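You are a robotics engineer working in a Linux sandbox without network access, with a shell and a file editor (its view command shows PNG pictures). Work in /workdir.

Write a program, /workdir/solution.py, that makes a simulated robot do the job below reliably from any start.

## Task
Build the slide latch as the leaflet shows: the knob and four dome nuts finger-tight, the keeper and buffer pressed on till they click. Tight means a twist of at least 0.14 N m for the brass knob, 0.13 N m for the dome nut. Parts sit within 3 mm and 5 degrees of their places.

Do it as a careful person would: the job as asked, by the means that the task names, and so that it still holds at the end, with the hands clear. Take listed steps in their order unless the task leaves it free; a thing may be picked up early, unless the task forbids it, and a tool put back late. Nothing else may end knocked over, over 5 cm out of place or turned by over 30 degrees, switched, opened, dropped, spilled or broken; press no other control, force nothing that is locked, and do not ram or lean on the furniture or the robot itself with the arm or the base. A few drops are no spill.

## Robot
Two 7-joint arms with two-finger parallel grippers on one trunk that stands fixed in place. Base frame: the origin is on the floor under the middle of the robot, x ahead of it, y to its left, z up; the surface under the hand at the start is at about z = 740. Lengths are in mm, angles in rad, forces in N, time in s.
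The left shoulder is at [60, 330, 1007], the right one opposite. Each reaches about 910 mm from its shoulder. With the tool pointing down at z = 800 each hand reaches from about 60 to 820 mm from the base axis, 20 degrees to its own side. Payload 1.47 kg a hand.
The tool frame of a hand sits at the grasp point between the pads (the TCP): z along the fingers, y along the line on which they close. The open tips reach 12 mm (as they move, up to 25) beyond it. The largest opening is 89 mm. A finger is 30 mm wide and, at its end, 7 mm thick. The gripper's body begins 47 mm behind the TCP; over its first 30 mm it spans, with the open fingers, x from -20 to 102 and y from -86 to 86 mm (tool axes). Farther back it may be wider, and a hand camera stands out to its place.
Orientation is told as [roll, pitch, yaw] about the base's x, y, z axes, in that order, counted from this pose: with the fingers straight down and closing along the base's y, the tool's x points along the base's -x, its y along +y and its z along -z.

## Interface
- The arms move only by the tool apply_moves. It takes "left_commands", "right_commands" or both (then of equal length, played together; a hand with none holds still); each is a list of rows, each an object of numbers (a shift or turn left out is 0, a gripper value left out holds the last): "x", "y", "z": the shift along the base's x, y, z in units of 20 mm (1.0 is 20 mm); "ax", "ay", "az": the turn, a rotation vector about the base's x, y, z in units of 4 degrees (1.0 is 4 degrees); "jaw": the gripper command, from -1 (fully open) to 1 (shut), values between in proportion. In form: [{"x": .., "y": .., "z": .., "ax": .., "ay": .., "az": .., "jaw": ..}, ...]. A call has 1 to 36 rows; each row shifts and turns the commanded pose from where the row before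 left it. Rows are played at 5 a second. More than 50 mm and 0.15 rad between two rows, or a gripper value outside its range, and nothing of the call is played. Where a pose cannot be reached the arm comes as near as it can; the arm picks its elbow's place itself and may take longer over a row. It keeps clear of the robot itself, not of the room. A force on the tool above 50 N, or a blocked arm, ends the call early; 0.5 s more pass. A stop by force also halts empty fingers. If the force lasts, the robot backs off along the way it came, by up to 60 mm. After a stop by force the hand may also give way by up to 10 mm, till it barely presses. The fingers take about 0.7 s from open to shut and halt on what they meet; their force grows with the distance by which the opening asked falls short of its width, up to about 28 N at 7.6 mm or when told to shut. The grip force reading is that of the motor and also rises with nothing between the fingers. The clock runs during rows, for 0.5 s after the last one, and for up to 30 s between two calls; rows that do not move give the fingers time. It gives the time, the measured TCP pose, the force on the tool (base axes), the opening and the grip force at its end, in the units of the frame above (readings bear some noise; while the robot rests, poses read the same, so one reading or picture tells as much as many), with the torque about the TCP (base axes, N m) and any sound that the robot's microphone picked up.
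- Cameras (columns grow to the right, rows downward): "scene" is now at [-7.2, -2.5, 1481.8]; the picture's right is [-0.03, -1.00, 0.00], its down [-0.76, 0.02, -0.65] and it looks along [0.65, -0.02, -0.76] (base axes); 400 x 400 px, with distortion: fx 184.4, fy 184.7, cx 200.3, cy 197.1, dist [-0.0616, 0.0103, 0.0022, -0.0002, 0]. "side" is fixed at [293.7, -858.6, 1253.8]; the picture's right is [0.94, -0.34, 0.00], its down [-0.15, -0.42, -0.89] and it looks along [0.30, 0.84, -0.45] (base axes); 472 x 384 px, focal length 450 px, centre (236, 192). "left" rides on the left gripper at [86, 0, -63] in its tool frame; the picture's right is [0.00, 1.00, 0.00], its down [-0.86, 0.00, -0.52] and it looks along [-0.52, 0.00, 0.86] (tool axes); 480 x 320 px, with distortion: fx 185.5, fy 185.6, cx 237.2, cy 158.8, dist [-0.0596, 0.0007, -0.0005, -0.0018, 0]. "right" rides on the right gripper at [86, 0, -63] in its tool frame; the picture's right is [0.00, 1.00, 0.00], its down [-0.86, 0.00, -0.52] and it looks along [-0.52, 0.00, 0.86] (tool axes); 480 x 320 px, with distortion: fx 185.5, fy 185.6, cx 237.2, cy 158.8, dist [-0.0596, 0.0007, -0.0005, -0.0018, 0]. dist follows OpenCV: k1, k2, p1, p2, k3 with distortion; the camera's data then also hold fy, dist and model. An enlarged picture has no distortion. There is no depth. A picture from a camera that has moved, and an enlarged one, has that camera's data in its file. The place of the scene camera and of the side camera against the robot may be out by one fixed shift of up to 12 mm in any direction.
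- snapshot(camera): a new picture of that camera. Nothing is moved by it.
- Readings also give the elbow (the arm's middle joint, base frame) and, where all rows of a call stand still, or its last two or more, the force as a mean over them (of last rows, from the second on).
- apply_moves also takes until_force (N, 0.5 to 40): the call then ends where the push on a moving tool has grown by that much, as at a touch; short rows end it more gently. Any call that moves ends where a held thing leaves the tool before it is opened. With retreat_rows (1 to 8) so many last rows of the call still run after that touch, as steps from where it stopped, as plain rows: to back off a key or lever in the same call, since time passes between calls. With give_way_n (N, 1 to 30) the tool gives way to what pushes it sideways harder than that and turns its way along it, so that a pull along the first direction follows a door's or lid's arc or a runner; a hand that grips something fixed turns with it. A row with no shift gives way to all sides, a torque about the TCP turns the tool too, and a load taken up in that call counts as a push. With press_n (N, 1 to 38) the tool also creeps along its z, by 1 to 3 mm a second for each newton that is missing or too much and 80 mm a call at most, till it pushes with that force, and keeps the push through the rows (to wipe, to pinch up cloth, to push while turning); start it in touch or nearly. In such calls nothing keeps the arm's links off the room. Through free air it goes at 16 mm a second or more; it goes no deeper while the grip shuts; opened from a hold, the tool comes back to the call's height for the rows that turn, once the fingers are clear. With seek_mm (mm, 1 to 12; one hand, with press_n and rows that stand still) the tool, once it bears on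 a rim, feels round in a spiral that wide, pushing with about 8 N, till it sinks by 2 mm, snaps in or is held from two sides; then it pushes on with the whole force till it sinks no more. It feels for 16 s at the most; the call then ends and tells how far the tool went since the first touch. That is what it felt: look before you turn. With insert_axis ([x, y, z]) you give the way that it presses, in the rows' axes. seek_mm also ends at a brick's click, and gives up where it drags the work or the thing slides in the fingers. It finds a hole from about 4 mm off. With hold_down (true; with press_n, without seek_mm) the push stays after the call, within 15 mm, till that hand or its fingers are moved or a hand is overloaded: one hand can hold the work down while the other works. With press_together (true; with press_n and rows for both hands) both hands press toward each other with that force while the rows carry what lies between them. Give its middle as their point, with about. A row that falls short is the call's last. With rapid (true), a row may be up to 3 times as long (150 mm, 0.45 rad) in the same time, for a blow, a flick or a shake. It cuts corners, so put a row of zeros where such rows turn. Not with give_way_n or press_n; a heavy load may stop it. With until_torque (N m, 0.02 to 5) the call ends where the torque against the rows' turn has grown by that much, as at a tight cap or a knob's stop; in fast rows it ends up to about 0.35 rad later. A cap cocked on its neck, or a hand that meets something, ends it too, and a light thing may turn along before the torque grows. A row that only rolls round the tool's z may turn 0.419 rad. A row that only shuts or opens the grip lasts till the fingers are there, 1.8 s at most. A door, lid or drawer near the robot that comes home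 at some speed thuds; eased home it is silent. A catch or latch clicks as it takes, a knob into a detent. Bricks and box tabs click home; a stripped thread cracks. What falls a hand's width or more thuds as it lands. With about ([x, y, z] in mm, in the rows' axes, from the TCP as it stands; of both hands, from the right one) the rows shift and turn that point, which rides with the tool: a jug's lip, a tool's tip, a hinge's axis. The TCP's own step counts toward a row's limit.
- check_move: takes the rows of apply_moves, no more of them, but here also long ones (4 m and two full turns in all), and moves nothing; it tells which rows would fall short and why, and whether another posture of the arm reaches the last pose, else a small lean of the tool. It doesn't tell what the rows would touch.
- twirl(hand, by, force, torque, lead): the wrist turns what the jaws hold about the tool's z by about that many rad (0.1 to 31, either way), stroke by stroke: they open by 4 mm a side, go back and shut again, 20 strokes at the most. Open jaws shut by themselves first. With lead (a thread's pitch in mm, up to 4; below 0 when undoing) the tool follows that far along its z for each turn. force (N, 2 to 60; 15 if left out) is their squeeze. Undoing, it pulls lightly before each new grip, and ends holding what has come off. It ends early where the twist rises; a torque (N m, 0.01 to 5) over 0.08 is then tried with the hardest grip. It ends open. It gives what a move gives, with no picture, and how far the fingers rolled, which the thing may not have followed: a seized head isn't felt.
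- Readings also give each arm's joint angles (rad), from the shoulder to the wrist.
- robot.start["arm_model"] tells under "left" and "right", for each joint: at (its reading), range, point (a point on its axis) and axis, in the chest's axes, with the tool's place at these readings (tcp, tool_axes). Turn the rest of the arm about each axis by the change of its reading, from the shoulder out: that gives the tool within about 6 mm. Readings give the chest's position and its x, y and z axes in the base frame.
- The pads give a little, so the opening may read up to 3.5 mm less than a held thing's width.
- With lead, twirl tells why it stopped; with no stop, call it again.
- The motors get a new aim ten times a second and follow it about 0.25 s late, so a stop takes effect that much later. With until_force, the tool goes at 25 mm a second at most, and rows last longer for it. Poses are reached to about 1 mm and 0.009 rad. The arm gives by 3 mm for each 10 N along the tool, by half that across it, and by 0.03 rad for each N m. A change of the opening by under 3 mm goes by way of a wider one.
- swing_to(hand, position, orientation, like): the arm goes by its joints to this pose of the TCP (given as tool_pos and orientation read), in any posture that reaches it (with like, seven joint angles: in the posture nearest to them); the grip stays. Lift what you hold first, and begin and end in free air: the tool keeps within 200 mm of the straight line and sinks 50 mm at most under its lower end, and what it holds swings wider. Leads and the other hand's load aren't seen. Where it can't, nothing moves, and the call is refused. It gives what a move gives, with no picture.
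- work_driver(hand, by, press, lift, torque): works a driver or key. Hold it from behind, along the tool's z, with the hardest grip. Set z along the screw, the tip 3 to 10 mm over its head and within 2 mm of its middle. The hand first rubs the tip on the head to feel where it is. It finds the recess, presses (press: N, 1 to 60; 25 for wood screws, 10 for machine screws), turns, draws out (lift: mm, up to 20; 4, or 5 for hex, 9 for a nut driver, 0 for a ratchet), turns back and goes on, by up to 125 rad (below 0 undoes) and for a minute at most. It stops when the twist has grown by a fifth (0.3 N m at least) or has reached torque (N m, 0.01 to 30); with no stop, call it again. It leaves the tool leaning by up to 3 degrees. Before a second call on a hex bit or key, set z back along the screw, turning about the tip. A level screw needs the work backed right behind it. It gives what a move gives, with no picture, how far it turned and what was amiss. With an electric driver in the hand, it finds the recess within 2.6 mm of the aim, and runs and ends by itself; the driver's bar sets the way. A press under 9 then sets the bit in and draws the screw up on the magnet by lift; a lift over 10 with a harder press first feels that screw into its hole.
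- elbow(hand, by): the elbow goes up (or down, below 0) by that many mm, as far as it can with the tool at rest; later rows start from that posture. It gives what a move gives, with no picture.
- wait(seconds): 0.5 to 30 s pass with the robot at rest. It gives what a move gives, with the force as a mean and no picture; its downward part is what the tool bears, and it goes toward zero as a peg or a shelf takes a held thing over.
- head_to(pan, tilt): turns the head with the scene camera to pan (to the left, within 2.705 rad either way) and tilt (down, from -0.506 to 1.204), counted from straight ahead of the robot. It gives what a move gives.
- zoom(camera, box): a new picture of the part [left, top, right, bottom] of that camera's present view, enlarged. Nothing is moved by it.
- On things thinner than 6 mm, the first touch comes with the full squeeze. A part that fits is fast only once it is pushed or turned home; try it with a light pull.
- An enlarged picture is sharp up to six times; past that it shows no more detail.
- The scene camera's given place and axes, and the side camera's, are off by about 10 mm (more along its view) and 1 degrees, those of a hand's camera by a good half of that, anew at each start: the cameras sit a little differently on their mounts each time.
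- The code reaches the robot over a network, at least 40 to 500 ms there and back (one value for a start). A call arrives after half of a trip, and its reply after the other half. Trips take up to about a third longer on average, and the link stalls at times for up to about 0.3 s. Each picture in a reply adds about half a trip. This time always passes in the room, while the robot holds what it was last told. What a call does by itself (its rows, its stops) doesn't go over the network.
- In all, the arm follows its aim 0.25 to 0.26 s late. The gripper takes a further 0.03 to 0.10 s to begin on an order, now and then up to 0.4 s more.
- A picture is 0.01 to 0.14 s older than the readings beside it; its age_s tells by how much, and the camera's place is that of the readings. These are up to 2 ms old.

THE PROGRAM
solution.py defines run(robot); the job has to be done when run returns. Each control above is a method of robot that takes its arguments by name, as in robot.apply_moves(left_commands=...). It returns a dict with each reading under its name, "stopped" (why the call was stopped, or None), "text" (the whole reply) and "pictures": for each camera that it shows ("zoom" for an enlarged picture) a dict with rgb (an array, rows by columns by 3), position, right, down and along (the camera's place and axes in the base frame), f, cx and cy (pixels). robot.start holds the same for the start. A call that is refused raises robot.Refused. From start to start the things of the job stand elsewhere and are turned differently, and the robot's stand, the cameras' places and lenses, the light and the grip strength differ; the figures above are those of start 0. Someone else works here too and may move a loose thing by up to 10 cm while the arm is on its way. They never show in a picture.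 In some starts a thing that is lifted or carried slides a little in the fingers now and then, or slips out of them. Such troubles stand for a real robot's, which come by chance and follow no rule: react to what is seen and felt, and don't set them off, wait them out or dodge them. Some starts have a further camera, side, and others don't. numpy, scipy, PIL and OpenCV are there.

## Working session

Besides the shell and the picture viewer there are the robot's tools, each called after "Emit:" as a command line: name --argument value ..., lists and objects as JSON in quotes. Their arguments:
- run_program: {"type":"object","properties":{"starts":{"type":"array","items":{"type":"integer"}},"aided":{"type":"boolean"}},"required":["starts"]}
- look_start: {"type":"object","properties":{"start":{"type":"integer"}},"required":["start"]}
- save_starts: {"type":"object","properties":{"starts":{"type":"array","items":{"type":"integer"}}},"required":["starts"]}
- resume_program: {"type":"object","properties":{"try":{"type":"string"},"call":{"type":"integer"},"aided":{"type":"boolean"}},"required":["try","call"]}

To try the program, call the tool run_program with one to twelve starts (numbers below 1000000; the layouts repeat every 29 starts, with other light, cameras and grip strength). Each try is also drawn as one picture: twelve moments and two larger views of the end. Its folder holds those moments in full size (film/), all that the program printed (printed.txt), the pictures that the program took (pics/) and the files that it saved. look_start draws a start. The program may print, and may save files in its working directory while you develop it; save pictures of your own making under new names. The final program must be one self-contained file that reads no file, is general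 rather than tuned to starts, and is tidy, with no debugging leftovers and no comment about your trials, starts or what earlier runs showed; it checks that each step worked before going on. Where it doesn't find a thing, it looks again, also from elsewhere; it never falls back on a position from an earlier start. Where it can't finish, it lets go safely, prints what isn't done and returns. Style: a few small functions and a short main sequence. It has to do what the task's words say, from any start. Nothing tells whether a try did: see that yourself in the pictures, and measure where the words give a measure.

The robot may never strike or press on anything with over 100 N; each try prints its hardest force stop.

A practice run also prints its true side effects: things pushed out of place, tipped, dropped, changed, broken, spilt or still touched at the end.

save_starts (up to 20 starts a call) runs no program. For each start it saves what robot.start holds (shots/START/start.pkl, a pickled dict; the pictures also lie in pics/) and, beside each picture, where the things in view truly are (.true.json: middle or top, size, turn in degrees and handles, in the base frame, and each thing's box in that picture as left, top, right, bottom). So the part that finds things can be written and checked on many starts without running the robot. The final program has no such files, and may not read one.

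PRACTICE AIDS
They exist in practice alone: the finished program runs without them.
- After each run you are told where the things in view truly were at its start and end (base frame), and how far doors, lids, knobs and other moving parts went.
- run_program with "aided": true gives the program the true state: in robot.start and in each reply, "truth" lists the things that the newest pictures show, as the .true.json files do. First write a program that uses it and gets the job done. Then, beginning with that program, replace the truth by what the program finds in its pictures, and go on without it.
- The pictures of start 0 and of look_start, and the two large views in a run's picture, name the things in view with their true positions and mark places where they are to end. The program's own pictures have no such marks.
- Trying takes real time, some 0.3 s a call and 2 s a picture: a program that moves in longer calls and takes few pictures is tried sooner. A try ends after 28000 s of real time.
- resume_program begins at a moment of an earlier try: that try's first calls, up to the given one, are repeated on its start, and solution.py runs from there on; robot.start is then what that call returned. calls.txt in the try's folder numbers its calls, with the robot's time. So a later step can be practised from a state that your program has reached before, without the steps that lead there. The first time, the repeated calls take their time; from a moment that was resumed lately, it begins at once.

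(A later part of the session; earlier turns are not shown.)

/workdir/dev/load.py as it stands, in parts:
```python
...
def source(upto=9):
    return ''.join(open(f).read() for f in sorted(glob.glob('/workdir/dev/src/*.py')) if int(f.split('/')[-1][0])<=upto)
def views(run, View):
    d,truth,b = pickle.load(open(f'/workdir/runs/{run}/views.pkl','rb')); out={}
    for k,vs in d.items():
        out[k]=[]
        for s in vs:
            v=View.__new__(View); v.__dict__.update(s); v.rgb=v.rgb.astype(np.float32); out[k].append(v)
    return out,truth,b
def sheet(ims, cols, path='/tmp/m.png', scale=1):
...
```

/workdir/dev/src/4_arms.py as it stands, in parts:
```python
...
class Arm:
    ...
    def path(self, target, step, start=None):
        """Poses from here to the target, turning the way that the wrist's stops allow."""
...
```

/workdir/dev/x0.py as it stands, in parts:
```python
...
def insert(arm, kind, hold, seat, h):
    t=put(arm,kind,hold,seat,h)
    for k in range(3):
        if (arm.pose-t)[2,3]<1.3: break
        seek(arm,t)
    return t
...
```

```bash
cd /workdir; cat dev/load.py; cat dev/x0.py; cat dev/x1.py | head -120; cat dev/heard.py; ls runs shots; nproc; free -g
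```

```text
import glob, pickle, sys
import numpy as np
from PIL import Image
np.set_printoptions(precision=2, suppress=True, linewidth=200)
def source(upto=9):
    return ''.join(open(f).read() for f in sorted(glob.glob('/workdir/dev/src/*.py')) if int(f.split('/')[-1][0])<=upto)
def views(run, View):
    d,truth,b = pickle.load(open(f'/workdir/runs/{run}/views.pkl','rb')); out={}
    for k,vs in d.items():
        out[k]=[]
        for s in vs:
            v=View.__new__(View); v.__dict__.update(s); v.rgb=v.rgb.astype(np.float32); out[k].append(v)
    return out,truth,b
def sheet(ims, cols, path='/tmp/m.png', scale=1):
    ims=[np.clip(i,0,255).astype(np.uint8) for i in ims]
    ims=[np.dstack([i]*3) if i.ndim==2 else i for i in ims]
    h=max(i.shape[0] for i in ims); w=max(i.shape[1] for i in ims)
    W=np.zeros((h*((len(ims)+cols-1)//cols),w*cols,3),np.uint8)
    for k,i in enumerate(ims): W[(k//cols)*h:(k//cols)*h+i.shape[0],(k%cols)*w:(k%cols)*w+i.shape[1]]=i
    im=Image.fromarray(W)
    if scale!=1: im=im.resize((int(im.width*scale),int(im.height*scale)),Image.LANCZOS)
    im.save(path)
def overlay(v, shape, pose, text=''):
    import cv2
    im=np.clip(v.rgb,0,255).astype(np.uint8).copy()
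    if shape is not None:
        for p in v.contour(shape,pose)[1]: cv2.circle(im,(int(p[0]*16),int(p[1]*16)),10,(0,255,255),-1,cv2.LINE_AA,4)
    cv2.putText(im,text,(3,12),0,0.42,(255,255,0),1,cv2.LINE_AA)
    return im
def setup(robot):
    global link, L, R, base
    link = Link(robot); L, R = Arm(link,'left'), Arm(link,'right')
    base = frame(525,-80,774,-PI/2)
    L.mount, R.mount = map(np.array,[[[0.021628, -0.854071, -0.519707, 78.101828], [0.999766, 0.018049, 0.011945, 3.801917], [-0.000822, -0.519843, 0.854261, -57.419281], [0.0, 0.0, 0.0, 1.0]], [[0.004677, -0.857992, -0.513642, 77.368598], [0.999923, 0.009898, -0.007429, 1.253101], [0.011458, -0.513568, 0.857972, -52.920195], [0.0, 0.0, 0.0, 1.0]]])
def st(arm, tag='', ref=None):
    s=link.state
    print(tag, 'n',len(REC.log), (arm.pose[:3,3] if ref is None else (arm.pose-ref)[:3,3]), 'F',arm.read('contact_force'),'T',arm.read('ft_torque'),'w',arm.opening,arm.read('finger_force'), (s['stopped'] or '')[:70], extra(s))
def extra(s):
    return ' | '.join(l for l in s['text'].split('\n') if not l.startswith(('left_','right_','clock','chest','head pan','stopped','right joints allow','left joints allow')))
def settle(arm, target, tol=0.25, n=6, show=False):
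    errs=[]
    for _ in range(n):
        e=norm((target-arm.pose)[:2,3]); errs.append(e)
        if e<tol and norm(turn_between(arm.pose,target))<0.005 and abs((target-arm.pose)[2,3])<0.5: break
        arm.play([target])
    if show: print('  settle',np.array(errs),1000*turn_between(arm.pose,target))
def jaws(arm, opening):
    return arm.play([arm.pose], opening)
def grip_pose(kind, yaw=0.0, tilt=0.0):
    return frame(0,0,kind.tips+15*abs(np.sin(tilt)),yaw+PI/2)@frame(pitch=tilt)@DOWN@frame(z=-tip_depth(kind.size[0]))
def best_yaw(arm, kind, *poses):
    ys=np.arange(0,2*PI,kind.period or PI/12)
    return min(ys,key=lambda y:max(abs(arm.spin(p@grip_pose(kind,y))) for p in poses))
def corners(kind):
    x,y,z=kind.size
    return box((-x/2-6,x/2+6),(-y/2-6,y/2+6),(0,z))
def locate(arm, kind, pose):
    v=arm.look(carry(pose,corners(kind)))
    p,sh=refine(kind.shape,[v],pose,(3,3,1e-3,1e-5,1e-5,0.05 if kind.period else 1e-5))
    print('  locate',kind.name,(p-pose)[:3,3],round(np.degrees(yaw_of(inv(pose)@p)),2),round(sh,2))
    return p
def in_hand(arm, kind, hold):
    pose=arm.pose@hold
    v=arm.look(carry(pose,corners(kind)))
    p,sh=refine(kind.shape,[v],pose,(2,2,2,.02,.02,0.02 if kind.period else 1e-5))
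    d=inv(pose)@p
    print('  in hand',d[:3,3],1000*turn_between(np.eye(4),d),round(sh,2))
    return inv(arm.pose)@p
def lift(arm, z=880):
    p=arm.pose.copy(); p[2,3]=max(z,p[2,3]); arm.move(p,step=25)
def pick(arm, kind, xy_yaw, tilt=0.0, yaw=None):
    pose=frame(xy_yaw[0],xy_yaw[1],TABLE_Z,np.radians(xy_yaw[2]))
    g=grip_pose(kind,best_yaw(arm,kind,pose) if yaw is None else yaw,tilt)
    lift(arm); arm.move(raised(pose@g,100),opening=kind.size[0]+22)
    arm.move(raised(pose@g,45),step=25)
    now=min(truth(kind,(arm.side,)),key=lambda p:np.hypot(p[0]-xy_yaw[0],p[1]-xy_yaw[1]))
    if np.hypot(now[0]-xy_yaw[0],now[1]-xy_yaw[1])>1.5: print('moved'); return pick(arm,kind,now,tilt,yaw)
    pose=locate(arm,kind,pose)
    arm.play(arm.path(pose@g,10),until_force=5); settle(arm,pose@g)
    jaws(arm,0); st(arm,'shut',pose@g)
    hold=inv(arm.pose)@pose
    lift(arm)
    in_hand(arm,kind,hold)
    return hold
def over(arm, kind, hold, seat, h):
    ys=np.arange(0,2*PI,kind.period or PI/12)
    y=min(ys,key=lambda y:abs(arm.spin(seat@frame(yaw=y)@inv(hold))))
    t=seat@frame(yaw=y)@inv(hold)
    arm.move(raised(t,60)); arm.move(raised(t,h),step=12); settle(arm,raised(t,h))
    return t
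def homing(arm):
    p=arm.rest_pose(); h=arm.heading(p[:3,3])
    link.call('swing_to',hand=arm.side,position=p[:3,3].tolist(),orientation=[0,0,PI],like=[-arm.sign*h,0.3,0,1.9,0,1.0,0])
    print(arm.read('joint angles'),arm.pose[:3,3],arm.read('orientation'),extra(link.state))
def put(arm, kind, hold, seat, h, force=6):
    t=over(arm,kind,hold,seat,h)
    arm.play(arm.path(raised(t,-3),2),until_force=force); st(arm,'touch',t)
    return t
def inspect(arm, kind, seat):
    v=arm.look(carry(seat,corners(kind)))
    p,sh=refine(kind.shape,[v],seat,(2,2,2,.02,.02,.02)); print('  seen',(inv(base)@p)[:3,3],1000*turn_between(seat,p),round(sh,2))
NAMES={'liner':'nylon liner','slide bar':'slide bar','guide':'bolt guide','dome nut':'dome nut','knob':'brass knob','buffer':'rubber buffer','keeper':'brass keeper'}
def truth(kind,cams=('scene',)):
    r=dict(truth=sum((link.call('snapshot',camera=c)['truth'] for c in cams),[]))
    return [(t['centre'][0],t['centre'][1],t['yaw']+(90 if kind is BAR else 0)) for t in r['truth'] if t['name']==NAMES[kind.name] and t['centre'][2]<765]
def rel(arm,t,tag): st(arm,tag,t)
def seek(arm, t, mm=3, n=10):
    c=link.state['clock']
    arm.play([arm.pose],press_n=n,seek_mm=mm,insert_axis=[0,0,-1]); st(arm,'seek %.1fs'%(link.state['clock']-c),t); print('    ',link.state['stopped'])
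def insert(arm, kind, hold, seat, h):
    t=put(arm,kind,hold,seat,h)
    for k in range(3):
        if (arm.pose-t)[2,3]<1.3: break
        seek(arm,t)
    return t
def nuts(cam='right',name='dome nut'):
    return [(t['centre'],t['yaw'],t['tilt']) for t in link.call('snapshot',camera=cam)['truth'] if t['centre'][2]>770 and t['name']==name]
def arc(arm, axis, angle, pitch=0.0, step=0.14):
    p=arm.pose; n=int(abs(angle)/step)+1
    return [raised(turned(p,axis,(0,0,-a)),-pitch*a/2/PI) for a in np.linspace(0,angle,n+1)[1:]]
def screw(arm, kind, hold, seat, span, off=(0,0), use_seek=False, hover=11, step=0.4, pitch=1.5, goal=0.22):
    ys=np.arange(0,2*PI,PI/36)
    y=min(ys,key=lambda y:abs(arm.spin(seat@frame(yaw=y)@inv(hold))-span/2))
    t=frame(*off)@seat@frame(yaw=y)@inv(hold)
    arm.move(raised(t,60)); arm.move(raised(t,hover),step=12); settle(arm,raised(t,hover))
    arm.play(arm.path(raised(t,2),1),until_force=5); st(arm,'touch',t)
    if use_seek: seek(arm,t,3,8)
    axis=carry(arm.pose@hold,(0,0,0))
    arm.play(arc(arm,axis,span,0,step),press_n=5,insert_axis=[0,0,-1]); st(arm,'first',t); print(nuts(arm.side,NAMES[kind.name]), arm.spin(arm.pose))
    p=arm.pose
    s=arm.play(arm.path(raised(p,8),1),until_force=7); st(arm,'pull',t)
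    if not s: return False
    axis=seat[:3,3]; z=p[2,3]
    for k in range(20):
        jaws(arm,kind.size[0]+10)
        back=t.copy(); back[:2,3]-=off; back[2,3]=z
        arm.play(arc(arm,axis,-span,0,0.4),rapid=True); arm.play([back])
        jaws(arm,0); w=arm.opening; f=arm.read('contact_force')
        y0=yaw_of(arm.pose@DOWN)
        s=arm.play(arc(arm,axis,span,pitch,step),until_torque=goal); z=arm.pose[2,3]
        print(' stroke',w,round((y0-yaw_of(arm.pose@DOWN))%(2*PI),2),(arm.pose-t)[2,3].round(1),arm.read('contact_force'),arm.read('ft_torque')[2],arm.opening,(s or '')[:50],extra(link.state))
        if s: break
    print(nuts(arm.side,NAMES[kind.name])); ramp(arm,seat); print(nuts(arm.side,NAMES[kind.name]))
    jaws(arm,kind.size[0]+10)
    return True
def job(arm, kind, fn, near, **kw):
    for k in range(3):
        try:
            xy=min(truth(kind),key=lambda p:np.hypot(p[0]-near[0],p[1]-near[1]))
            r=fn(pick(arm,kind,xy,**kw)); lift(arm); return r
        except Trouble as e:
            print('TROUBLE',e); jaws(arm,50); lift(arm); arm.move(arm.rest_pose())
def ramp(arm, seat, n=10, d=0.04):
    jaws(arm,0); y0=yaw_of(arm.pose@DOWN); out=[]
    for k in range(n):
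        arm.play([turned(arm.pose,seat[:3,3],(0,0,-d))]+[turned(arm.pose,seat[:3,3],(0,0,-d))]*2)
        out.append((wrap(y0-yaw_of(arm.pose@DOWN)),arm.read('ft_torque')[2],arm.opening))
        if out[-1][1]>0.42: break
    print(np.array(out).T, extra(link.state)); jaws(arm,arm.opening+10)
def press(arm, kind, hold, seat, h):
    t=over(arm,kind,hold,seat,h)
    arm.play(arm.path(raised(t,-1),1),until_force=5); st(arm,'touch',t)
    for f in (10,16,24,32):
        arm.play([arm.pose]*5,press_n=f,insert_axis=[0,0,-1]); st(arm,'press %d'%f,t)
        if 'click' in link.state['text']: break
    print(nuts(arm.side,NAMES[kind.name]))
    arm.play(arm.path(raised(arm.pose,8),1),until_force=f+5); st(arm,'pull',t)
    jaws(arm,kind.size[0]+10)
def screw2(arm, kind, hold, seat, tilt, span):
    ys=np.arange(0,2*PI,PI/36)
    y=min(ys,key=lambda y:abs(arm.spin(seat@frame(yaw=y)@inv(hold))-span/2))
    t=seat@frame(yaw=y)@inv(hold)
    arm.move(raised(t,60)); arm.move(raised(t,13),step=12); settle(arm,raised(t,13))
    arm.play(arm.path(raised(t,2),1),until_force=5); st(arm,'touch',t); print(nuts(arm.side))
    axis=seat[:3,3]; total=0
    for k in range(4):
        p=arm.pose
        s=arm.play(arm.path(raised(p,6),1),until_force=6); print('pull',bool(s),(arm.pose-p)[2,3].round(1),nuts(arm.side))
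        if s: break
        arm.play(arm.path(raised(p,-3),1),until_force=5)
        arm.play(arc(arm,axis,PI/6),press_n=5,insert_axis=[0,0,-1]); total+=PI/6
    yaw=yaw_of(arm.pose@hold)
    y=min(yaw+np.arange(6)*PI/3,key=lambda y:abs(arm.spin(frame(*axis,y)@grip_pose(kind,0,tilt))-span/2))
    for k in range(24):
        jaws(arm,kind.size[0]+10)
        back=raised(frame(*axis,y)@grip_pose(kind,0,tilt),max(7.3-1.5*total/2/PI,0))
        arm.play(arm.path(back,5)[2::3]+[back],rapid=True); arm.play([back]); arm.play([back])
        jaws(arm,0); w=arm.opening
        s=arm.play(arc(arm,axis,span,1.5,0.3),until_torque=0.2,rapid=True); total+=span
        if k%4==0 or s: print(' stroke',k,w,arm.read('contact_force'),arm.read('ft_torque')[2],arm.opening,(s or '')[:50],extra(link.state),nuts(arm.side))
        if s: break
    ramp(arm,seat,6); print(nuts(arm.side))
def press2(arm, kind, hold, seat, h):
    t=over(arm,kind,hold,seat,h)
    for f in (4,7,10,14):
        arm.play(arm.path(raised(t,-2-f/3),0.7),until_force=f); st(arm,'touch %d'%f,t)
        if link.state.get('heard'): break
    print(nuts(arm.side,NAMES[kind.name]))
    for f in (2,4,6,9,14):
        arm.play(arm.path(raised(arm.pose,3+f/3),0.5),until_force=f); st(arm,'pull %d'%f,t)
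        if link.state.get('heard') or not link.state['stopped']: break
    for f in (4,7,10,14):
        arm.play(arm.path(raised(t,-2-f/3),0.7),until_force=f); st(arm,'touch %d'%f,t)
        if link.state.get('heard'): break
    jaws(arm,kind.size[0]+10); st(arm,'open',t)
def run(robot):
    setup(robot)
    job(R,NUT,lambda h:screw2(R,NUT,h,base@frame(45,28,23),0.3,2*PI/3),(427,-124))
    job(R,BUFFER,lambda h:press2(R,BUFFER,h,base@frame(-116,0,1),13),(0,0))
import pickle,sys
s,log=pickle.load(open(f'/workdir/runs/{sys.argv[1]}/log.pkl','rb'))
for i,(n,kw,r) in enumerate(log):
    if isinstance(r,dict) and 'heard' in r['text']:
        print(i+1,n,{k:v for k,v in kw.items() if 'commands' not in k},[l for l in r['text'].split('\n') if 'heard' in l],r.get('heard'))
runs:
002_start0
003_start0
004_start0
005_start0
006_start0
006_start3
006_start7
006_start9
007_start0
007_start3
007_start7
008_start3
009_start3
010_start3
011_start3
012_start3
013_start3
014_start3
015_start3
016_start3
017_start3
018_start3
019_start3
020_start3
021_start3

shots:
0
1
10
11
12
13
14
2
3
4
5
6
7
8
9
2
               total        used        free      shared  buff/cache   available
Mem:               3           0           3           0           0           3
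Swap:              0           0           0
```

View /workdir/start0/pics/000_scene.png

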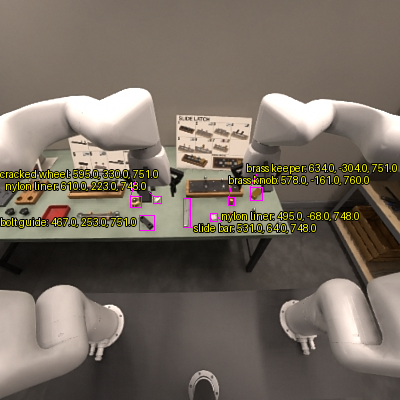

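```bash
cd /workdir; cat > /tmp/t5.py <<'E'
import sys,time; sys.path.insert(0,'/workdir/dev')
from load import *
exec(source(6))
V,truth,b=views('006_start7',View)
print({k:len(v) for k,v in V.items()}, V['survey','right'][0].rgb.shape, b)
for t in truth: print(t)
sheet([v.rgb for s in ('left','right') for v in V['survey',s]],3,scale=0.9)
E
python3 /tmp/t5.py; cat dev/e6.py | head -70
```

```text
{'first': 1, ('cal', 'right'): 4, ('survey', 'right'): 2, ('cal', 'left'): 4, ('survey', 'left'): 2} (320, 480, 3) (725.0, -130.0)
{'name': 'nylon liner', 'centre': [832.0, 167.0, 748.0], 'size': [24.0, 31.0, 16.0], 'yaw': -57.0, 'tilt': 0, 'foot_top_z': [740.0, 756.0]}
{'name': 'bolt guide', 'centre': [724.0, 111.0, 751.0], 'size': [24.0, 80.0, 22.0], 'yaw': 57.0, 'tilt': 0, 'foot_top_z': [740.0, 762.0]}
{'name': 'nylon liner', 'centre': [641.0, 16.0, 748.0], 'size': [24.0, 31.0, 16.0], 'yaw': -76.0, 'tilt': 0, 'foot_top_z': [740.0, 756.0]}
{'name': 'bolt guide', 'centre': [615.0, 93.0, 751.0], 'size': [24.0, 80.0, 22.0], 'yaw': 152.0, 'tilt': 0, 'foot_top_z': [740.0, 762.0]}
{'name': 'slide bar', 'centre': [814.0, -107.0, 748.0], 'size': [170.0, 22.0, 16.0], 'yaw': 103.0, 'tilt': 0, 'foot_top_z': [740.0, 756.0]}
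{'name': 'brass knob', 'centre': [641.0, -146.0, 760.0], 'size': [30.0, 30.0, 40.0], 'yaw': 44.0, 'tilt': 0, 'foot_top_z': [740.0, 780.0]}
{'name': 'dome nut', 'centre': [594.0, -339.0, 749.0], 'size': [17.0, 20.0, 19.0], 'yaw': -156.0, 'tilt': 0, 'foot_top_z': [740.0, 759.0]}
{'name': 'dome nut', 'centre': [598.0, -67.0, 749.0], 'size': [17.0, 20.0, 19.0], 'yaw': -158.0, 'tilt': 0, 'foot_top_z': [740.0, 759.0]}
{'name': 'dome nut', 'centre': [526.0, -180.0, 749.0], 'size': [17.0, 20.0, 19.0], 'yaw': -43.0, 'tilt': 0, 'foot_top_z': [740.0, 759.0]}
{'name': 'dome nut', 'centre': [551.0, -92.0, 749.0], 'size': [17.0, 20.0, 19.0], 'yaw': -98.0, 'tilt': 0, 'foot_top_z': [740.0, 759.0]}
{'name': 'brass keeper', 'centre': [747.0, -336.0, 751.0], 'size': [34.0, 70.0, 22.0], 'yaw': 112.0, 'tilt': 0, 'foot_top_z': [740.0, 762.0]}
{'name': 'rubber buffer', 'centre': [562.0, -247.0, 749.0], 'size': [20.0, 20.0, 18.0], 'yaw': 86.0, 'tilt': 0, 'foot_top_z': [740.0, 758.0]}
{'name': 'cracked wheel', 'centre': [645.0, 280.0, 751.0], 'size': [56.0, 56.0, 22.0], 'yaw': -90.0, 'tilt': 0, 'foot_top_z': [740.0, 762.0]}
{'name': 'combination spanner', 'centre': [560.0, 445.0, 757.0], 'size': [215.0, 39.0, 11.0], 'yaw': -90.0, 'tilt': 2, 'foot_top_z': [750.0, 763.0], 'handles': [[559.0, 444.0, 757.0]]}
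{'name': 'nylon liner', 'centre': [832.0, 167.0, 748.0], 'size': [24.0, 31.0, 16.0], 'yaw': -57.0, 'tilt': 0, 'foot_top_z': [740.0, 756.0]}
{'name': 'bolt guide', 'centre': [724.0, 111.0, 751.0], 'size': [24.0, 80.0, 22.0], 'yaw': 57.0, 'tilt': 0, 'foot_top_z': [740.0, 762.0]}
{'name': 'nylon liner', 'centre': [641.0, 16.0, 748.0], 'size': [24.0, 31.0, 16.0], 'yaw': -76.0, 'tilt': 0, 'foot_top_z': [740.0, 756.0]}
{'name': 'bolt guide', 'centre': [615.0, 93.0, 751.0], 'size': [24.0, 80.0, 22.0], 'yaw': 152.0, 'tilt': 0, 'foot_top_z': [740.0, 762.0]}
{'name': 'slide bar', 'centre': [814.0, -107.0, 748.0], 'size': [170.0, 22.0, 16.0], 'yaw': 103.0, 'tilt': 0, 'foot_top_z': [740.0, 756.0]}
{'name': 'brass knob', 'centre': [641.0, -146.0, 760.0], 'size': [30.0, 30.0, 40.0], 'yaw': 44.0, 'tilt': 0, 'foot_top_z': [740.0, 780.0]}
{'name': 'dome nut', 'centre': [594.0, -339.0, 749.0], 'size': [17.0, 20.0, 19.0], 'yaw': -156.0, 'tilt': 0, 'foot_top_z': [740.0, 759.0]}
{'name': 'dome nut', 'centre': [598.0, -67.0, 749.0], 'size': [17.0, 20.0, 19.0], 'yaw': -158.0, 'tilt': 0, 'foot_top_z': [740.0, 759.0]}
{'name': 'dome nut', 'centre': [526.0, -180.0, 749.0], 'size': [17.0, 20.0, 19.0], 'yaw': -43.0, 'tilt': 0, 'foot_top_z': [740.0, 759.0]}
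{'name': 'dome nut', 'centre': [551.0, -92.0, 749.0], 'size': [17.0, 20.0, 19.0], 'yaw': -98.0, 'tilt': 0, 'foot_top_z': [740.0, 759.0]}
{'name': 'brass keeper', 'centre': [747.0, -336.0, 751.0], 'size': [34.0, 70.0, 22.0], 'yaw': 112.0, 'tilt': 0, 'foot_top_z': [740.0, 762.0]}
{'name': 'rubber buffer', 'centre': [562.0, -247.0, 749.0], 'size': [20.0, 20.0, 18.0], 'yaw': 86.0, 'tilt': 0, 'foot_top_z': [740.0, 758.0]}
{'name': 'combination spanner', 'centre': [560.0, 445.0, 757.0], 'size': [215.0, 39.0, 11.0], 'yaw': -90.0, 'tilt': 2, 'foot_top_z': [750.0, 763.0], 'handles': [[559.0, 444.0, 757.0]]}
{'name': 'spanner rest', 'centre': [560.0, 445.0, 747.0], 'size': [112.0, 48.0, 14.0], 'yaw': -90.0, 'tilt': 0, 'foot_top_z': [740.0, 754.0]}
{'name': 'cracked wheel', 'centre': [645.0, 280.0, 751.0], 'size': [56.0, 56.0, 22.0], 'yaw': -90.0, 'tilt': 0, 'foot_top_z': [740.0, 762.0]}
{'name': 'axle nut', 'centre': [720.0, 455.0, 826.0], 'size': [17.0, 20.0, 8.0], 'yaw': -90.0, 'tilt': 0, 'foot_top_z': [822.0, 830.0]}
def run(robot):
    link = Link(robot); L, R = Arm(link,'left'), Arm(link,'right')
    base = frame(525,-80,774,-PI/2)
    for k in range(3):
        p = R.viewpoint(carry(base,(90-60*k,0,10)),180,0,0.0)
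        R.move(p); a=R.pose
        v=R.look(carry(base,box((20-60*k,160-60*k),(-40,40),(0,)))); b=R.pose
        link.call('wait',seconds=0.5); c=R.pose
        v2=R.look(carry(base,box((20-60*k,160-60*k),(-40,40),(0,))))
        link.call('wait',seconds=2); d=R.pose
        print([(x-p)[:3,3] for x in (a,b,c,d)],[1000*turn_between(p,x) for x in (a,b,c,d)], R.read('joint angles'))
        print([ (sight_base(w,base)[0]-base)[:3,3] for w in (v,v2)])
    print(REC.log[-2][2]['text'][:700]); print(REC.log[-2][2].keys())
```

View /tmp/m.png

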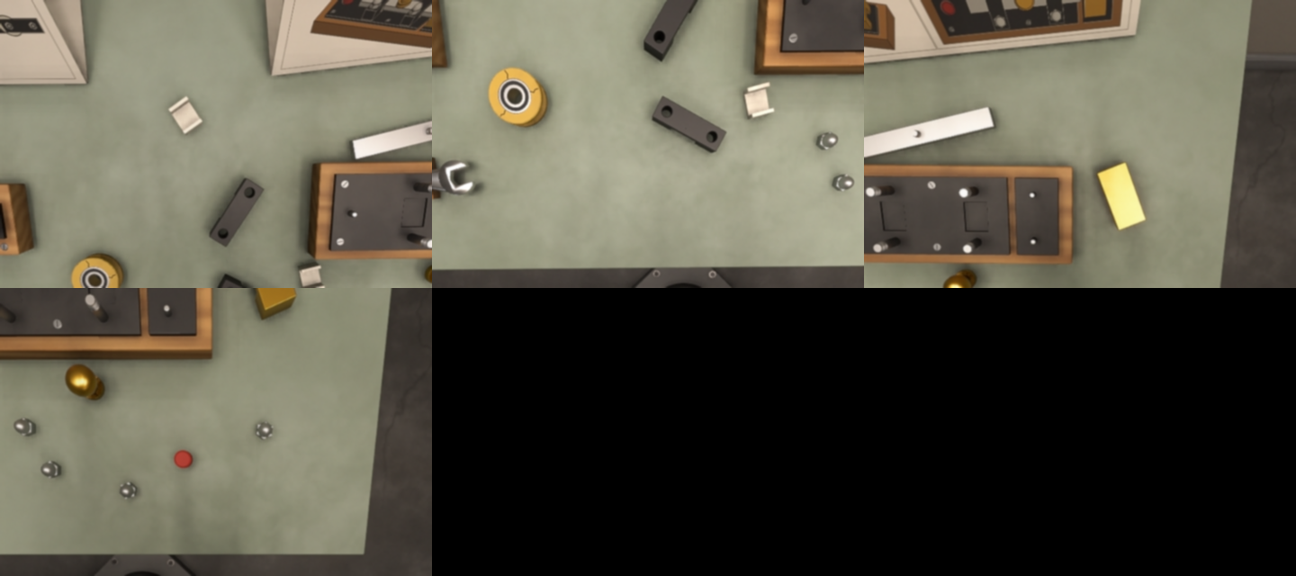

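```bash
cd /workdir; cat > /tmp/t6.py <<'E'
import json,glob,numpy as np
for s in range(15):
    T={}
    for f in glob.glob(f'shots/{s}/pics/*.true.json'):
        d=json.load(open(f))
        for t in (d if isinstance(d,list) else d.get('things',d.get('truth',[]))):
            T[(t['name'],tuple(t['centre']))]=t
    print(s,'; '.join(f"{n.split()[-1][:4]} {c[0]:.0f},{c[1]:.0f}"+(f"/{t['yaw']:.0f}" if n.split()[-1] in('bar','guide','keeper') else '') for (n,c),t in sorted(T.items()) if n.split()[-1] in ('liner','bar','guide','knob','buffer','keeper','wheel') or n=='dome nut'))
E
python3 /tmp/t6.py; ls shots/1 shots/1/pics; grep -l "base" dev/e*.py; cat dev/e5.py | head -60
```

```text
0 guid 467,253/-43; guid 716,259/-80; keep 634,-304/-136; knob 578,-161; whee 595,330; nut 454,-375; nut 532,-271; nut 737,-402; nut 767,-38; line 495,-68; line 610,223; buff 500,-149; bar 531,64/-3
1 guid 467,164/172; guid 770,158/-180; keep 756,-347/109; knob 464,-324; whee 595,330; nut 527,-95; nut 566,-293; nut 566,-198; line 601,-123; line 694,179; buff 613,250; bar 561,37/41
2 guid 598,157/73; guid 729,297/-17; keep 621,-243/105; knob 746,-33; whee 595,380; nut 522,-294; nut 579,-131; nut 584,18; nut 714,-315; line 492,84; line 498,-185; buff 715,149; bar 480,232/99
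3 guid 502,120/-165; guid 605,89/-12; keep 411,58/132; knob 495,-291; whee 445,330; nut 264,-271; nut 427,-124; nut 619,-283; nut 623,-8; line 283,-10; line 373,-33; buff 439,-199; bar 332,-175/-98
4 guid 632,363/-135; guid 700,217/-101; keep 451,-154/129; knob 684,-200; nut 443,-271; nut 494,-275; nut 506,110; line 390,239; line 476,53; buff 452,253; bar 556,32/88
5 guid 359,270/65; guid 685,255/-150; keep 357,-59/63; knob 417,-217; whee 495,380; nut 368,-277; nut 382,-325; nut 617,-251; nut 681,-160; line 489,216; line 665,147; buff 711,27; bar 486,-62/84
6 guid 506,197/-74; guid 543,99/-158; keep 546,-252/61; knob 664,-259; whee 595,380; nut 485,76; nut 547,-132; nut 569,-83; nut 731,-325; line 430,76; line 717,156; buff 788,312; bar 471,-52/82
7 guid 615,93/152; guid 724,111/57; keep 747,-336/112; knob 641,-146; whee 645,280; nut 526,-180; nut 551,-92; nut 594,-339; nut 598,-67; line 641,16; line 832,167; buff 562,-247; bar 814,-107/103
8 guid 676,172/101; guid 680,-159/-20; keep 516,-334/-7; knob 602,-310; whee 495,280; nut 336,28; nut 380,-296; nut 398,-141; nut 444,-203; line 362,234; line 514,166; buff 349,-51; bar 491,-16/68
9 guid 545,281/22; guid 764,273/-46; keep 587,-48/-24; knob 865,-217; whee 595,380; nut 431,-154; nut 458,-326; nut 649,-270; nut 759,-183; line 458,-5; line 753,88; buff 514,-80; bar 551,108/127
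10 guid 425,180/80; guid 531,170/-27; keep 466,-283/-63; knob 334,-192; whee 495,330; nut 408,-196; nut 454,-175; nut 639,-364; nut 679,-326; line 587,251; line 666,-36; buff 693,41; bar 449,-9/41
11 guid 424,334/-160; guid 600,315/-123; keep 698,-189/143; knob 484,-238; nut 524,-134; nut 545,-50; nut 585,-309; nut 610,-154; line 410,-128; line 412,132; buff 497,191; bar 460,24/161
12 guid 413,290/118; guid 563,232/109; keep 599,-224/-124; knob 463,-220; whee 545,430; nut 399,75; nut 411,-197; nut 663,-157; nut 668,-221; line 661,228; line 757,377; buff 479,73; bar 536,-67/74
13 guid 539,136/173; guid 668,286/-48; keep 766,-74/90; knob 494,-198; whee 595,380; nut 482,-302; nut 556,-251; nut 605,-218; nut 610,140; line 440,-52; line 761,242; buff 468,198; bar 544,-38/-67
14 guid 435,87/92; guid 526,183/49; keep 614,-256/-73; knob 662,-56; whee 495,380; nut 364,-251; nut 449,-230; nut 496,-44; nut 640,-320; line 342,181; line 533,278; buff 341,99; bar 417,-38/81
shots/1:
pics
start.pkl

shots/1/pics:
000_left.json
000_left.png
000_left.true.json
000_right.json
000_right.png
000_right.true.json
000_scene.json
000_scene.png
000_scene.true.json
000_side.json
000_side.png
000_side.true.json
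dev/e3.py
dev/e4.py
dev/e5.py
dev/e6.py
def run(robot):
    link = Link(robot); L, R = Arm(link,'left'), Arm(link,'right')
    L.move(L.rest_pose())
    base = find_base(R); print('rough', base[:3,3], 1000*(yaw_of(base)+PI/2))
    base = calibrate(R, base, 10); R.move(R.rest_pose()); print('base', base[:3,3], 1000*(yaw_of(base)+PI/2))
    b2 = calibrate(L, base, 10); L.move(L.rest_pose()); print('base', b2[:3,3], 1000*(yaw_of(b2)+PI/2))
    print('STATE', repr([m.round(6).tolist() for m in (base, L.mount, R.mount)]))
```

```bash
cd /workdir; df -h . | tail -1; du -sh runs; ls runs/021_start3 runs/021_start3/pics | head -40; cat > /tmp/t7.py <<'E'
import pickle,numpy as np
np.set_printoptions(precision=3,suppress=True,linewidth=200)
for run in ('007_start0','007_start3','007_start7'):
    s,log=pickle.load(open(f'/workdir/runs/{run}/log.pkl','rb'))
    for side in ('left','right'):
        T=np.array([r[side+'_ft_torque']+r[side+'_contact_force'] for n,k,r in log if isinstance(r,dict) and side+'_ft_torque' in r])
        print(run,side,len(T),T.mean(0),T.std(0))
s,log=pickle.load(open(f'/workdir/runs/021_start3/log.pkl','rb'))
for n,k,r in log[-12:]:
    print(n,{a:b for a,b in k.items() if 'commands' not in a},r.get('right_ft_torque'),r.get('right_contact_force'),r.get('clock'))
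print(log[-2][2]['text'])
E
python3 /tmp/t7.py; cat runs/020_start3/printed.txt | head -60
```

```text
/dev/vda        252G  1.7G   80G   2% /
249M	runs
runs/021_start3:
calls.txt
film
film.png
log.pkl
pics
printed.txt
solution.py

runs/021_start3/pics:
255_scene.json
255_scene.png
259_right.json
259_right.png
260_zoom.json
260_zoom.png
270_zoom.json
270_zoom.png
281_right.json
281_right.png
283_right.json
283_right.png
290_right.json
290_right.png
317_right.json
317_right.png
343_right.json
343_right.png
370_right.json
370_right.png
396_right.json
396_right.png
406_right.json
406_right.png
409_scene.json
409_scene.png
413_right.json
413_right.png
414_zoom.json
414_zoom.png
  locate buffer [ 0.4  -0.63 -0.  ] 0.0 0.93
shut n 14 [-0.8  -0.67 -0.3 ] F [ 0.9 -0.5  0.5] T [ 0.    0.02 -0.01] w 20.2 24.0  
  in hand [ 1.3  -0.58  0.09] [-9.99 -8.23  0.  ] 0.89
touch n 21 [-0.24  0.68 -0.2 ] F [ 0.9  0.1 -1.7] T [-0.01 -0.02 -0.03] w 20.2 23.8 stopped in row 15 (right hand): the force on the tool changed by as mu heard: snap
press 10 n 22 [-0.24  0.68 -0.3 ] F [-4.8 -3.8  8.6] T [-0.08  0.11 -0.01] w 20.2 23.9  
press 16 n 23 [-0.14  0.78 -0.4 ] F [-8.2 -6.1 15.3] T [-0.15  0.2   0.  ] w 19.7 23.5  
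press 24 n 24 [ 0.76  1.48 -2.7 ] F [-11.1  -7.   25. ] T [-0.23  0.3   0.  ] w 19.7 23.5  
press 32 n 25 [ 0.76  1.48 -2.7 ] F [-14.8  -9.5  32.5] T [-0.36  0.45 -0.05] w 19.7 24.1  
[([525.0, 36.0, 784.0], -74.0, 0)]
pull n 27 [ 1.06  1.68 -2.7 ] F [-4.7 -4.5 17.8] T [-0.19  0.33  0.02] w 19.7 24.6  heard: pop
  locate knob [ 0.16 -0.63 -0.  ] -0.0 0.94
shut n 44 [-0.16  0.23  0.34] F [0.4 0.2 0.1] T [ 0.    0.   -0.02] w 29.7 24.5  
  in hand [-0.15  0.08 -0.42] [-0.41 -9.76  0.  ] 0.93
touch n 55 [-0.28 -0.32  5.8 ] F [ 0.1  0.6 -0.7] T [ 0.02 -0.07  0.02] w 29.7 24.2 stopped in row 5 (right hand): the force on the tool changed by as muc 
first n 56 [0.72 1.38 5.  ] F [-1.5  0.6  3. ] T [ 0.    0.05 -0.01] w 29.7 24.2  
[([526.0, -79.0, 812.0], -76.0, 0)] -2.0736491370478323
pull n 58 [0.62 0.38 6.4 ] F [-0.3  0.1 -4.7] T [0.03 0.01 0.01] w 29.7 24.1 stopped in row 9 (right hand): the force on the tool changed by as muc 
 stroke 29.6 4.19 4.1 [ 0.5 -1.6 -0.7] 0.01 29.6  
 stroke 29.4 4.19 4.2 [-1.6 -1.1  3.8] -0.02 29.4  
 stroke 29.4 4.19 3.2 [-0.2 -0.6  3.2] 0.01 29.4  
 stroke 29.5 4.19 2.2 [-1.  -1.1  0.2] -0.03 29.5  
 stroke 29.4 4.19 1.4 [-1.3  1.  -0.4] 0.03 29.4  
 stroke 29.9 4.19 0.7 [-2.1 -0.9  1.5] 0.06 29.9  
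 stroke 29.5 1.38 -0.2 [0.4 0.4 0.7] -0.18 29.0 stopped in row 5 (right hand): the torque grew by  
[([525.0, -79.0, 807.0], -144.0, 0)]
[[ 0.03  0.07  0.1   0.14  0.18  0.22]
 [-0.03  0.22  0.25  0.24  0.36  0.45]
 [29.   29.   29.   29.   29.   29.  ]] 
[([525.0, -79.0, 807.0], -153.0, 0)]
  locate keeper [ 0.05 -0.12 -0.  ] 0.01 0.77
shut n 120 [0.25 0.62 0.01] F [-1.9  0.8  1.5] T [-0.05  0.15 -0.05] w 34.0 23.5  
  in hand [ 0.55  0.65 -1.42] [-0.85  5.2   6.18] 0.9
touch n 131 [-0.4  -0.19  2.1 ] F [ 0.5  1.4 -1.5] T [0.04 0.03 0.  ] w 34.0 24.2 stopped in row 16 (left hand): the force on the tool changed by as muc 
press 10 n 132 [-0.3  -0.09  1.1 ] F [-3.7  3.4  6.3] T [0.19 0.12 0.06] w 34.0 23.9  heard: snap
press 16 n 133 [-0.3  -0.09  1.1 ] F [-5.3  6.  13.2] T [0.24 0.19 0.04] w 34.0 23.6  
press 24 n 134 [-0.   -0.09 -0.1 ] F [-8.3 10.  19.5] T [0.29 0.22 0.02] w 34.0 24.2  
press 32 n 135 [ 1.7  -0.49 -3.9 ] F [-8.4 12.5 26.6] T [0.6  0.03 0.  ] w 34.0 24.2  
[([525.0, -188.0, 786.0], 90.0, 0)]
pull n 137 [ 1.7  -0.59 -4.  ] F [-3.9  6.2 16.1] T [ 0.46 -0.04  0.12] w 34.0 24.1  
[('nylon liner', [526.0, -35.0, 780.0]), ('bolt guide', [525.0, -124.0, 786.0]), ('nylon liner', [525.0, -125.0, 780.0]), ('bolt guide', [525.0, -35.0, 786.0]), ('slide bar', [525.0, -79.0, 785.0]), ('brass knob', [525.0, -79.0, 807.0]), ('brass keeper', [525.0, -188.0, 787.0]), ('rubber buffer', [525.0, 36.0, 784.0]), ('leaflet', [769.0, -78.0, 873.0])]
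calls 141 pictures 6 real s 336Traceback (most recent call last):
  File "/tmp/t7.py", line 4, in <module>
    s,log=pickle.load(open(f'/workdir/runs/{run}/log.pkl','rb'))
                      ~~~~^^^^^^^^^^^^^^^^^^^^^^^^^^^^^^^^^^^^^
FileNotFoundError: [Errno 2] No such file or directory: '/workdir/runs/007_start0/log.pkl'
```

```bash
cd /workdir; cat > /tmp/t7.py <<'E'
import pickle,numpy as np
np.set_printoptions(precision=3,suppress=True,linewidth=200)
s,log=pickle.load(open(f'/workdir/runs/021_start3/log.pkl','rb'))
T=np.array([r['left_ft_torque']+r['left_contact_force'] for n,k,r in log if isinstance(r,dict) and 'left_ft_torque' in r])
print(len(T),T.mean(0),T.std(0))
for n,k,r in log[-12:]:
    print(n,{a:b for a,b in k.items() if 'commands' not in a},r.get('right_ft_torque'),r.get('right_contact_force'),r.get('clock'))
print(log[-2][2]['text'])
E
python3 /tmp/t7.py; cat runs/021_start3/printed.txt | head -40; cat runs/021_start3/pics/260_zoom.json; head -5 runs/021_start3/calls.txt | cut -c1-200
```

```text
163 [-0.001  0.     0.    -0.048  0.002 -0.05 ] [0.021 0.021 0.019 0.485 0.526 0.471]
apply_moves {'until_force': 7} [0.03, 0.03, 0.02] [-0.7, 0.1, 0.6] 551.2
apply_moves {'until_force': 10} [0.0, 0.05, 0.03] [-2.0, 2.4, 1.2] 555.4
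snapshot {'camera': 'right'} None None None
apply_moves {'until_force': 2} [0.05, -0.09, -0.02] [0.5, 3.2, 1.1] 556.8
apply_moves {'until_force': 4} [0.03, -0.08, -0.03] [0.4, 3.0, 0.0] 558.1
apply_moves {'until_force': 6} [0.06, -0.04, 0.03] [1.0, 2.7, 0.1] 560.2
apply_moves {'until_force': 9} [0.06, 0.01, 0.0] [-0.7, 1.3, 0.6] 563.2
apply_moves {'until_force': 14} [0.06, -0.05, 0.0] [1.3, 2.3, -2.4] 567.1
apply_moves {'until_force': 4} [0.06, 0.01, 0.01] [-1.2, 3.2, -0.6] 569.4
apply_moves {'until_force': 7} [0.13, 0.04, -0.01] [-0.7, 2.8, -0.9] 572.0
apply_moves {} [-0.03, -0.02, 0.0] [0.2, -0.4, 0.0] 573.1
apply_moves {} [0.02, 0.0, -0.03] [0.0, -0.5, 0.4] 574.5
clock: 573.1
left_tool_pos: [434.6, 418.1, 939.3]
left_orientation: [0.004, -0.026, 3.136]
left_contact_force: [0.6, 0.9, 0.6]
left_mean force: [0.23, -0.05, -0.11]
left_ft_torque: [-0.01, 0.02, -0.02]
left_width: 36.4
left_finger_force: 0.1
left_joint angles: [0.4, -0.281, -0.593, 2.358, -0.182, 1.051, -0.086]
left_elbow: [35.0, 370.9, 1301.2]
right_tool_pos: [525.8, 35.0, 804.1]
right_orientation: [0.005, 0.002, -2.367]
right_contact_force: [0.2, -0.4, 0.0]
right_mean force: [-0.06, 0.46, -0.02]
right_ft_torque: [-0.03, -0.02, 0.0]
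right_width: 29.8
right_finger_force: 0.0
right_joint angles: [-1.841, -0.773, 2.351, 1.67, 0.637, 0.972, -0.496]
right_elbow: [159.3, -116.8, 1189.7]
right joints allow a turn about the tool's z of: [3.84, -2.793]
chest position: [0.0, 0.1, 1007.2]
chest axes: [[1.0, 0.0, 0.0], [0.0, 1.0, 0.0], [0.0, 0.0, 1.0]]
head pan, tilt: [-0.065, 1.011]
  locate dome nut [ 0.74 -0.21 -0.  ] 0.09 0.88
shut n 14 [-0.24 -0.39 -0.1 ] F [ 0.6  0.1 -1. ] T [-0.01 -0.01 -0.01] w 16.9 23.8  
  in hand [-0.19  0.46 -0.18] [-2.74  2.15  1.46] 0.77
touch n 25 [-0.31  0.01  7.1 ] F [0.  1.  0.6] T [ 0.03  0.06 -0.02] w 16.9 24.2 stopped in row 6 (right hand): the force on the tool changed by as muc 
[([553.0, -125.0, 813.0], -125.0, 0)]
pull True -0.1 [([553.0, -125.0, 813.0], -125.0, 0)]
 stroke 0 17.4 [-0.7  2.1 -1.4] 0.0 16.9   [([553.0, -125.0, 813.0], 116.0, 0)]
 stroke 4 16.9 [-2.2  2.4  0.9] 0.03 16.9   [([553.0, -125.0, 811.0], -5.0, 0)]
 stroke 8 17.1 [-0.3  0.4  1.5] -0.01 17.1   [([553.0, -125.0, 809.0], -123.0, 0)]
 stroke 12 17.2 [-0.3 -0.6  2.5] -0.01 17.2   [([553.0, -125.0, 807.0], 117.0, 0)]
 stroke 16 19.0 [-4.2 -1.5  7. ] -0.08 15.3 stopped in row 3 (right hand): the torque grew by   [([553.0, -125.0, 806.0], -21.0, 0)]
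[[ 0.03  0.08  0.12  0.16  0.19  0.23]
 [ 0.08  0.09  0.03  0.12  0.14  0.14]
 [15.3  15.3  15.3  15.3  15.3  15.3 ]] 
[([553.0, -125.0, 806.0], -21.0, 0)]
  locate buffer [ 0.28 -0.27 -0.  ] 0.0 0.93
shut n 157 [-0.18 -0.23  0.1 ] F [-0.7 -0.4 -0.4] T [0.   0.   0.01] w 20.4 23.7  
  in hand [ 0.98 -0.71 -0.44] [-11.88  -1.06   0.  ] 0.87
touch 4 n 168 [ 0.64 -0.41  8.1 ] F [0.9 1.1 0.9] T [ 0.02  0.03 -0.01] w 19.7 23.9 stopped in row 12 (right hand): the force on the tool changed by as mu 
touch 7 n 169 [ 0.14 -0.41  7.4 ] F [-0.7  0.1  0.6] T [0.03 0.03 0.02] w 19.7 23.4 stopped in row 9 (right hand): the force on the tool changed by as muc 
touch 10 n 170 [ 0.24  0.19 -1.  ] F [-2.   2.4  1.2] T [0.   0.05 0.03] w 19.7 24.1 stopped in row 18 (right hand): the force on the tool changed by as mu heard: snap
[([525.0, 36.0, 784.0], -70.0, 0)]
pull 2 n 172 [ 0.24  0.19 -1.1 ] F [0.5 3.2 1.1] T [ 0.05 -0.09 -0.02] w 19.7 23.6 stopped in row 3 (right hand): the force on the tool changed by as muc 
pull 4 n 173 [ 0.14  0.19 -1.1 ] F [0.4 3.  0. ] T [ 0.03 -0.08 -0.03] w 19.7 23.7 stopped in row 3 (right hand): the force on the tool changed by as muc 
pull 6 n 174 [ 0.14  0.09 -1.1 ] F [1.  2.7 0.1] T [ 0.06 -0.04  0.03] w 19.7 23.9 stopped in row 7 (right hand): the force on the tool changed by as muc 
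pull 9 n 175 [ 0.24  0.19 -1.1 ] F [-0.7  1.3  0.6] T [0.06 0.01 0.  ] w 19.7 23.9 stopped in row 12 (right hand): the force on the tool changed by as mu 
pull 14 n 176 [-0.26 -0.11  5.7 ] F [ 1.3  2.3 -2.4] T [ 0.06 -0.05  0.  ] w 19.7 24.1  heard: pop
touch 4 n 177 [-0.06 -0.21  3.5 ] F [-1.2  3.2 -0.6] T [0.06 0.01 0.01] w 19.7 23.8 stopped in row 8 (right hand): the force on the tool changed by as muc 
touch 7 n 178 [-0.16  0.39 -1.2 ] F [-0.7  2.8 -0.9] T [ 0.13  0.04 -0.01] w 19.7 23.8 stopped in row 10 (right hand): the force on the tool changed by as mu heard: snap
open n 179 [ 0.84 -0.71 -0.2 ] F [ 0.2 -0.4  0. ] T [-0.03 -0.02  0.  ] w 29.8 0.0  
calls 180 pictures 4 real s 329
{"position": [503.6, -83.9, 876.2], "right": [0.4441, -0.8959, -0.0061], "down": [-0.7655, -0.383, 0.5171], "along": [-0.4656, -0.2249, -0.856], "f": 990.7, "cx": 228.1, "cy": 118.1, "age_s": 0.076}1 5.2 s apply_moves
2 6.5 s apply_moves
3 6.6 s zoom
4 13.6 s apply_moves
5 13.8 s zoom
```

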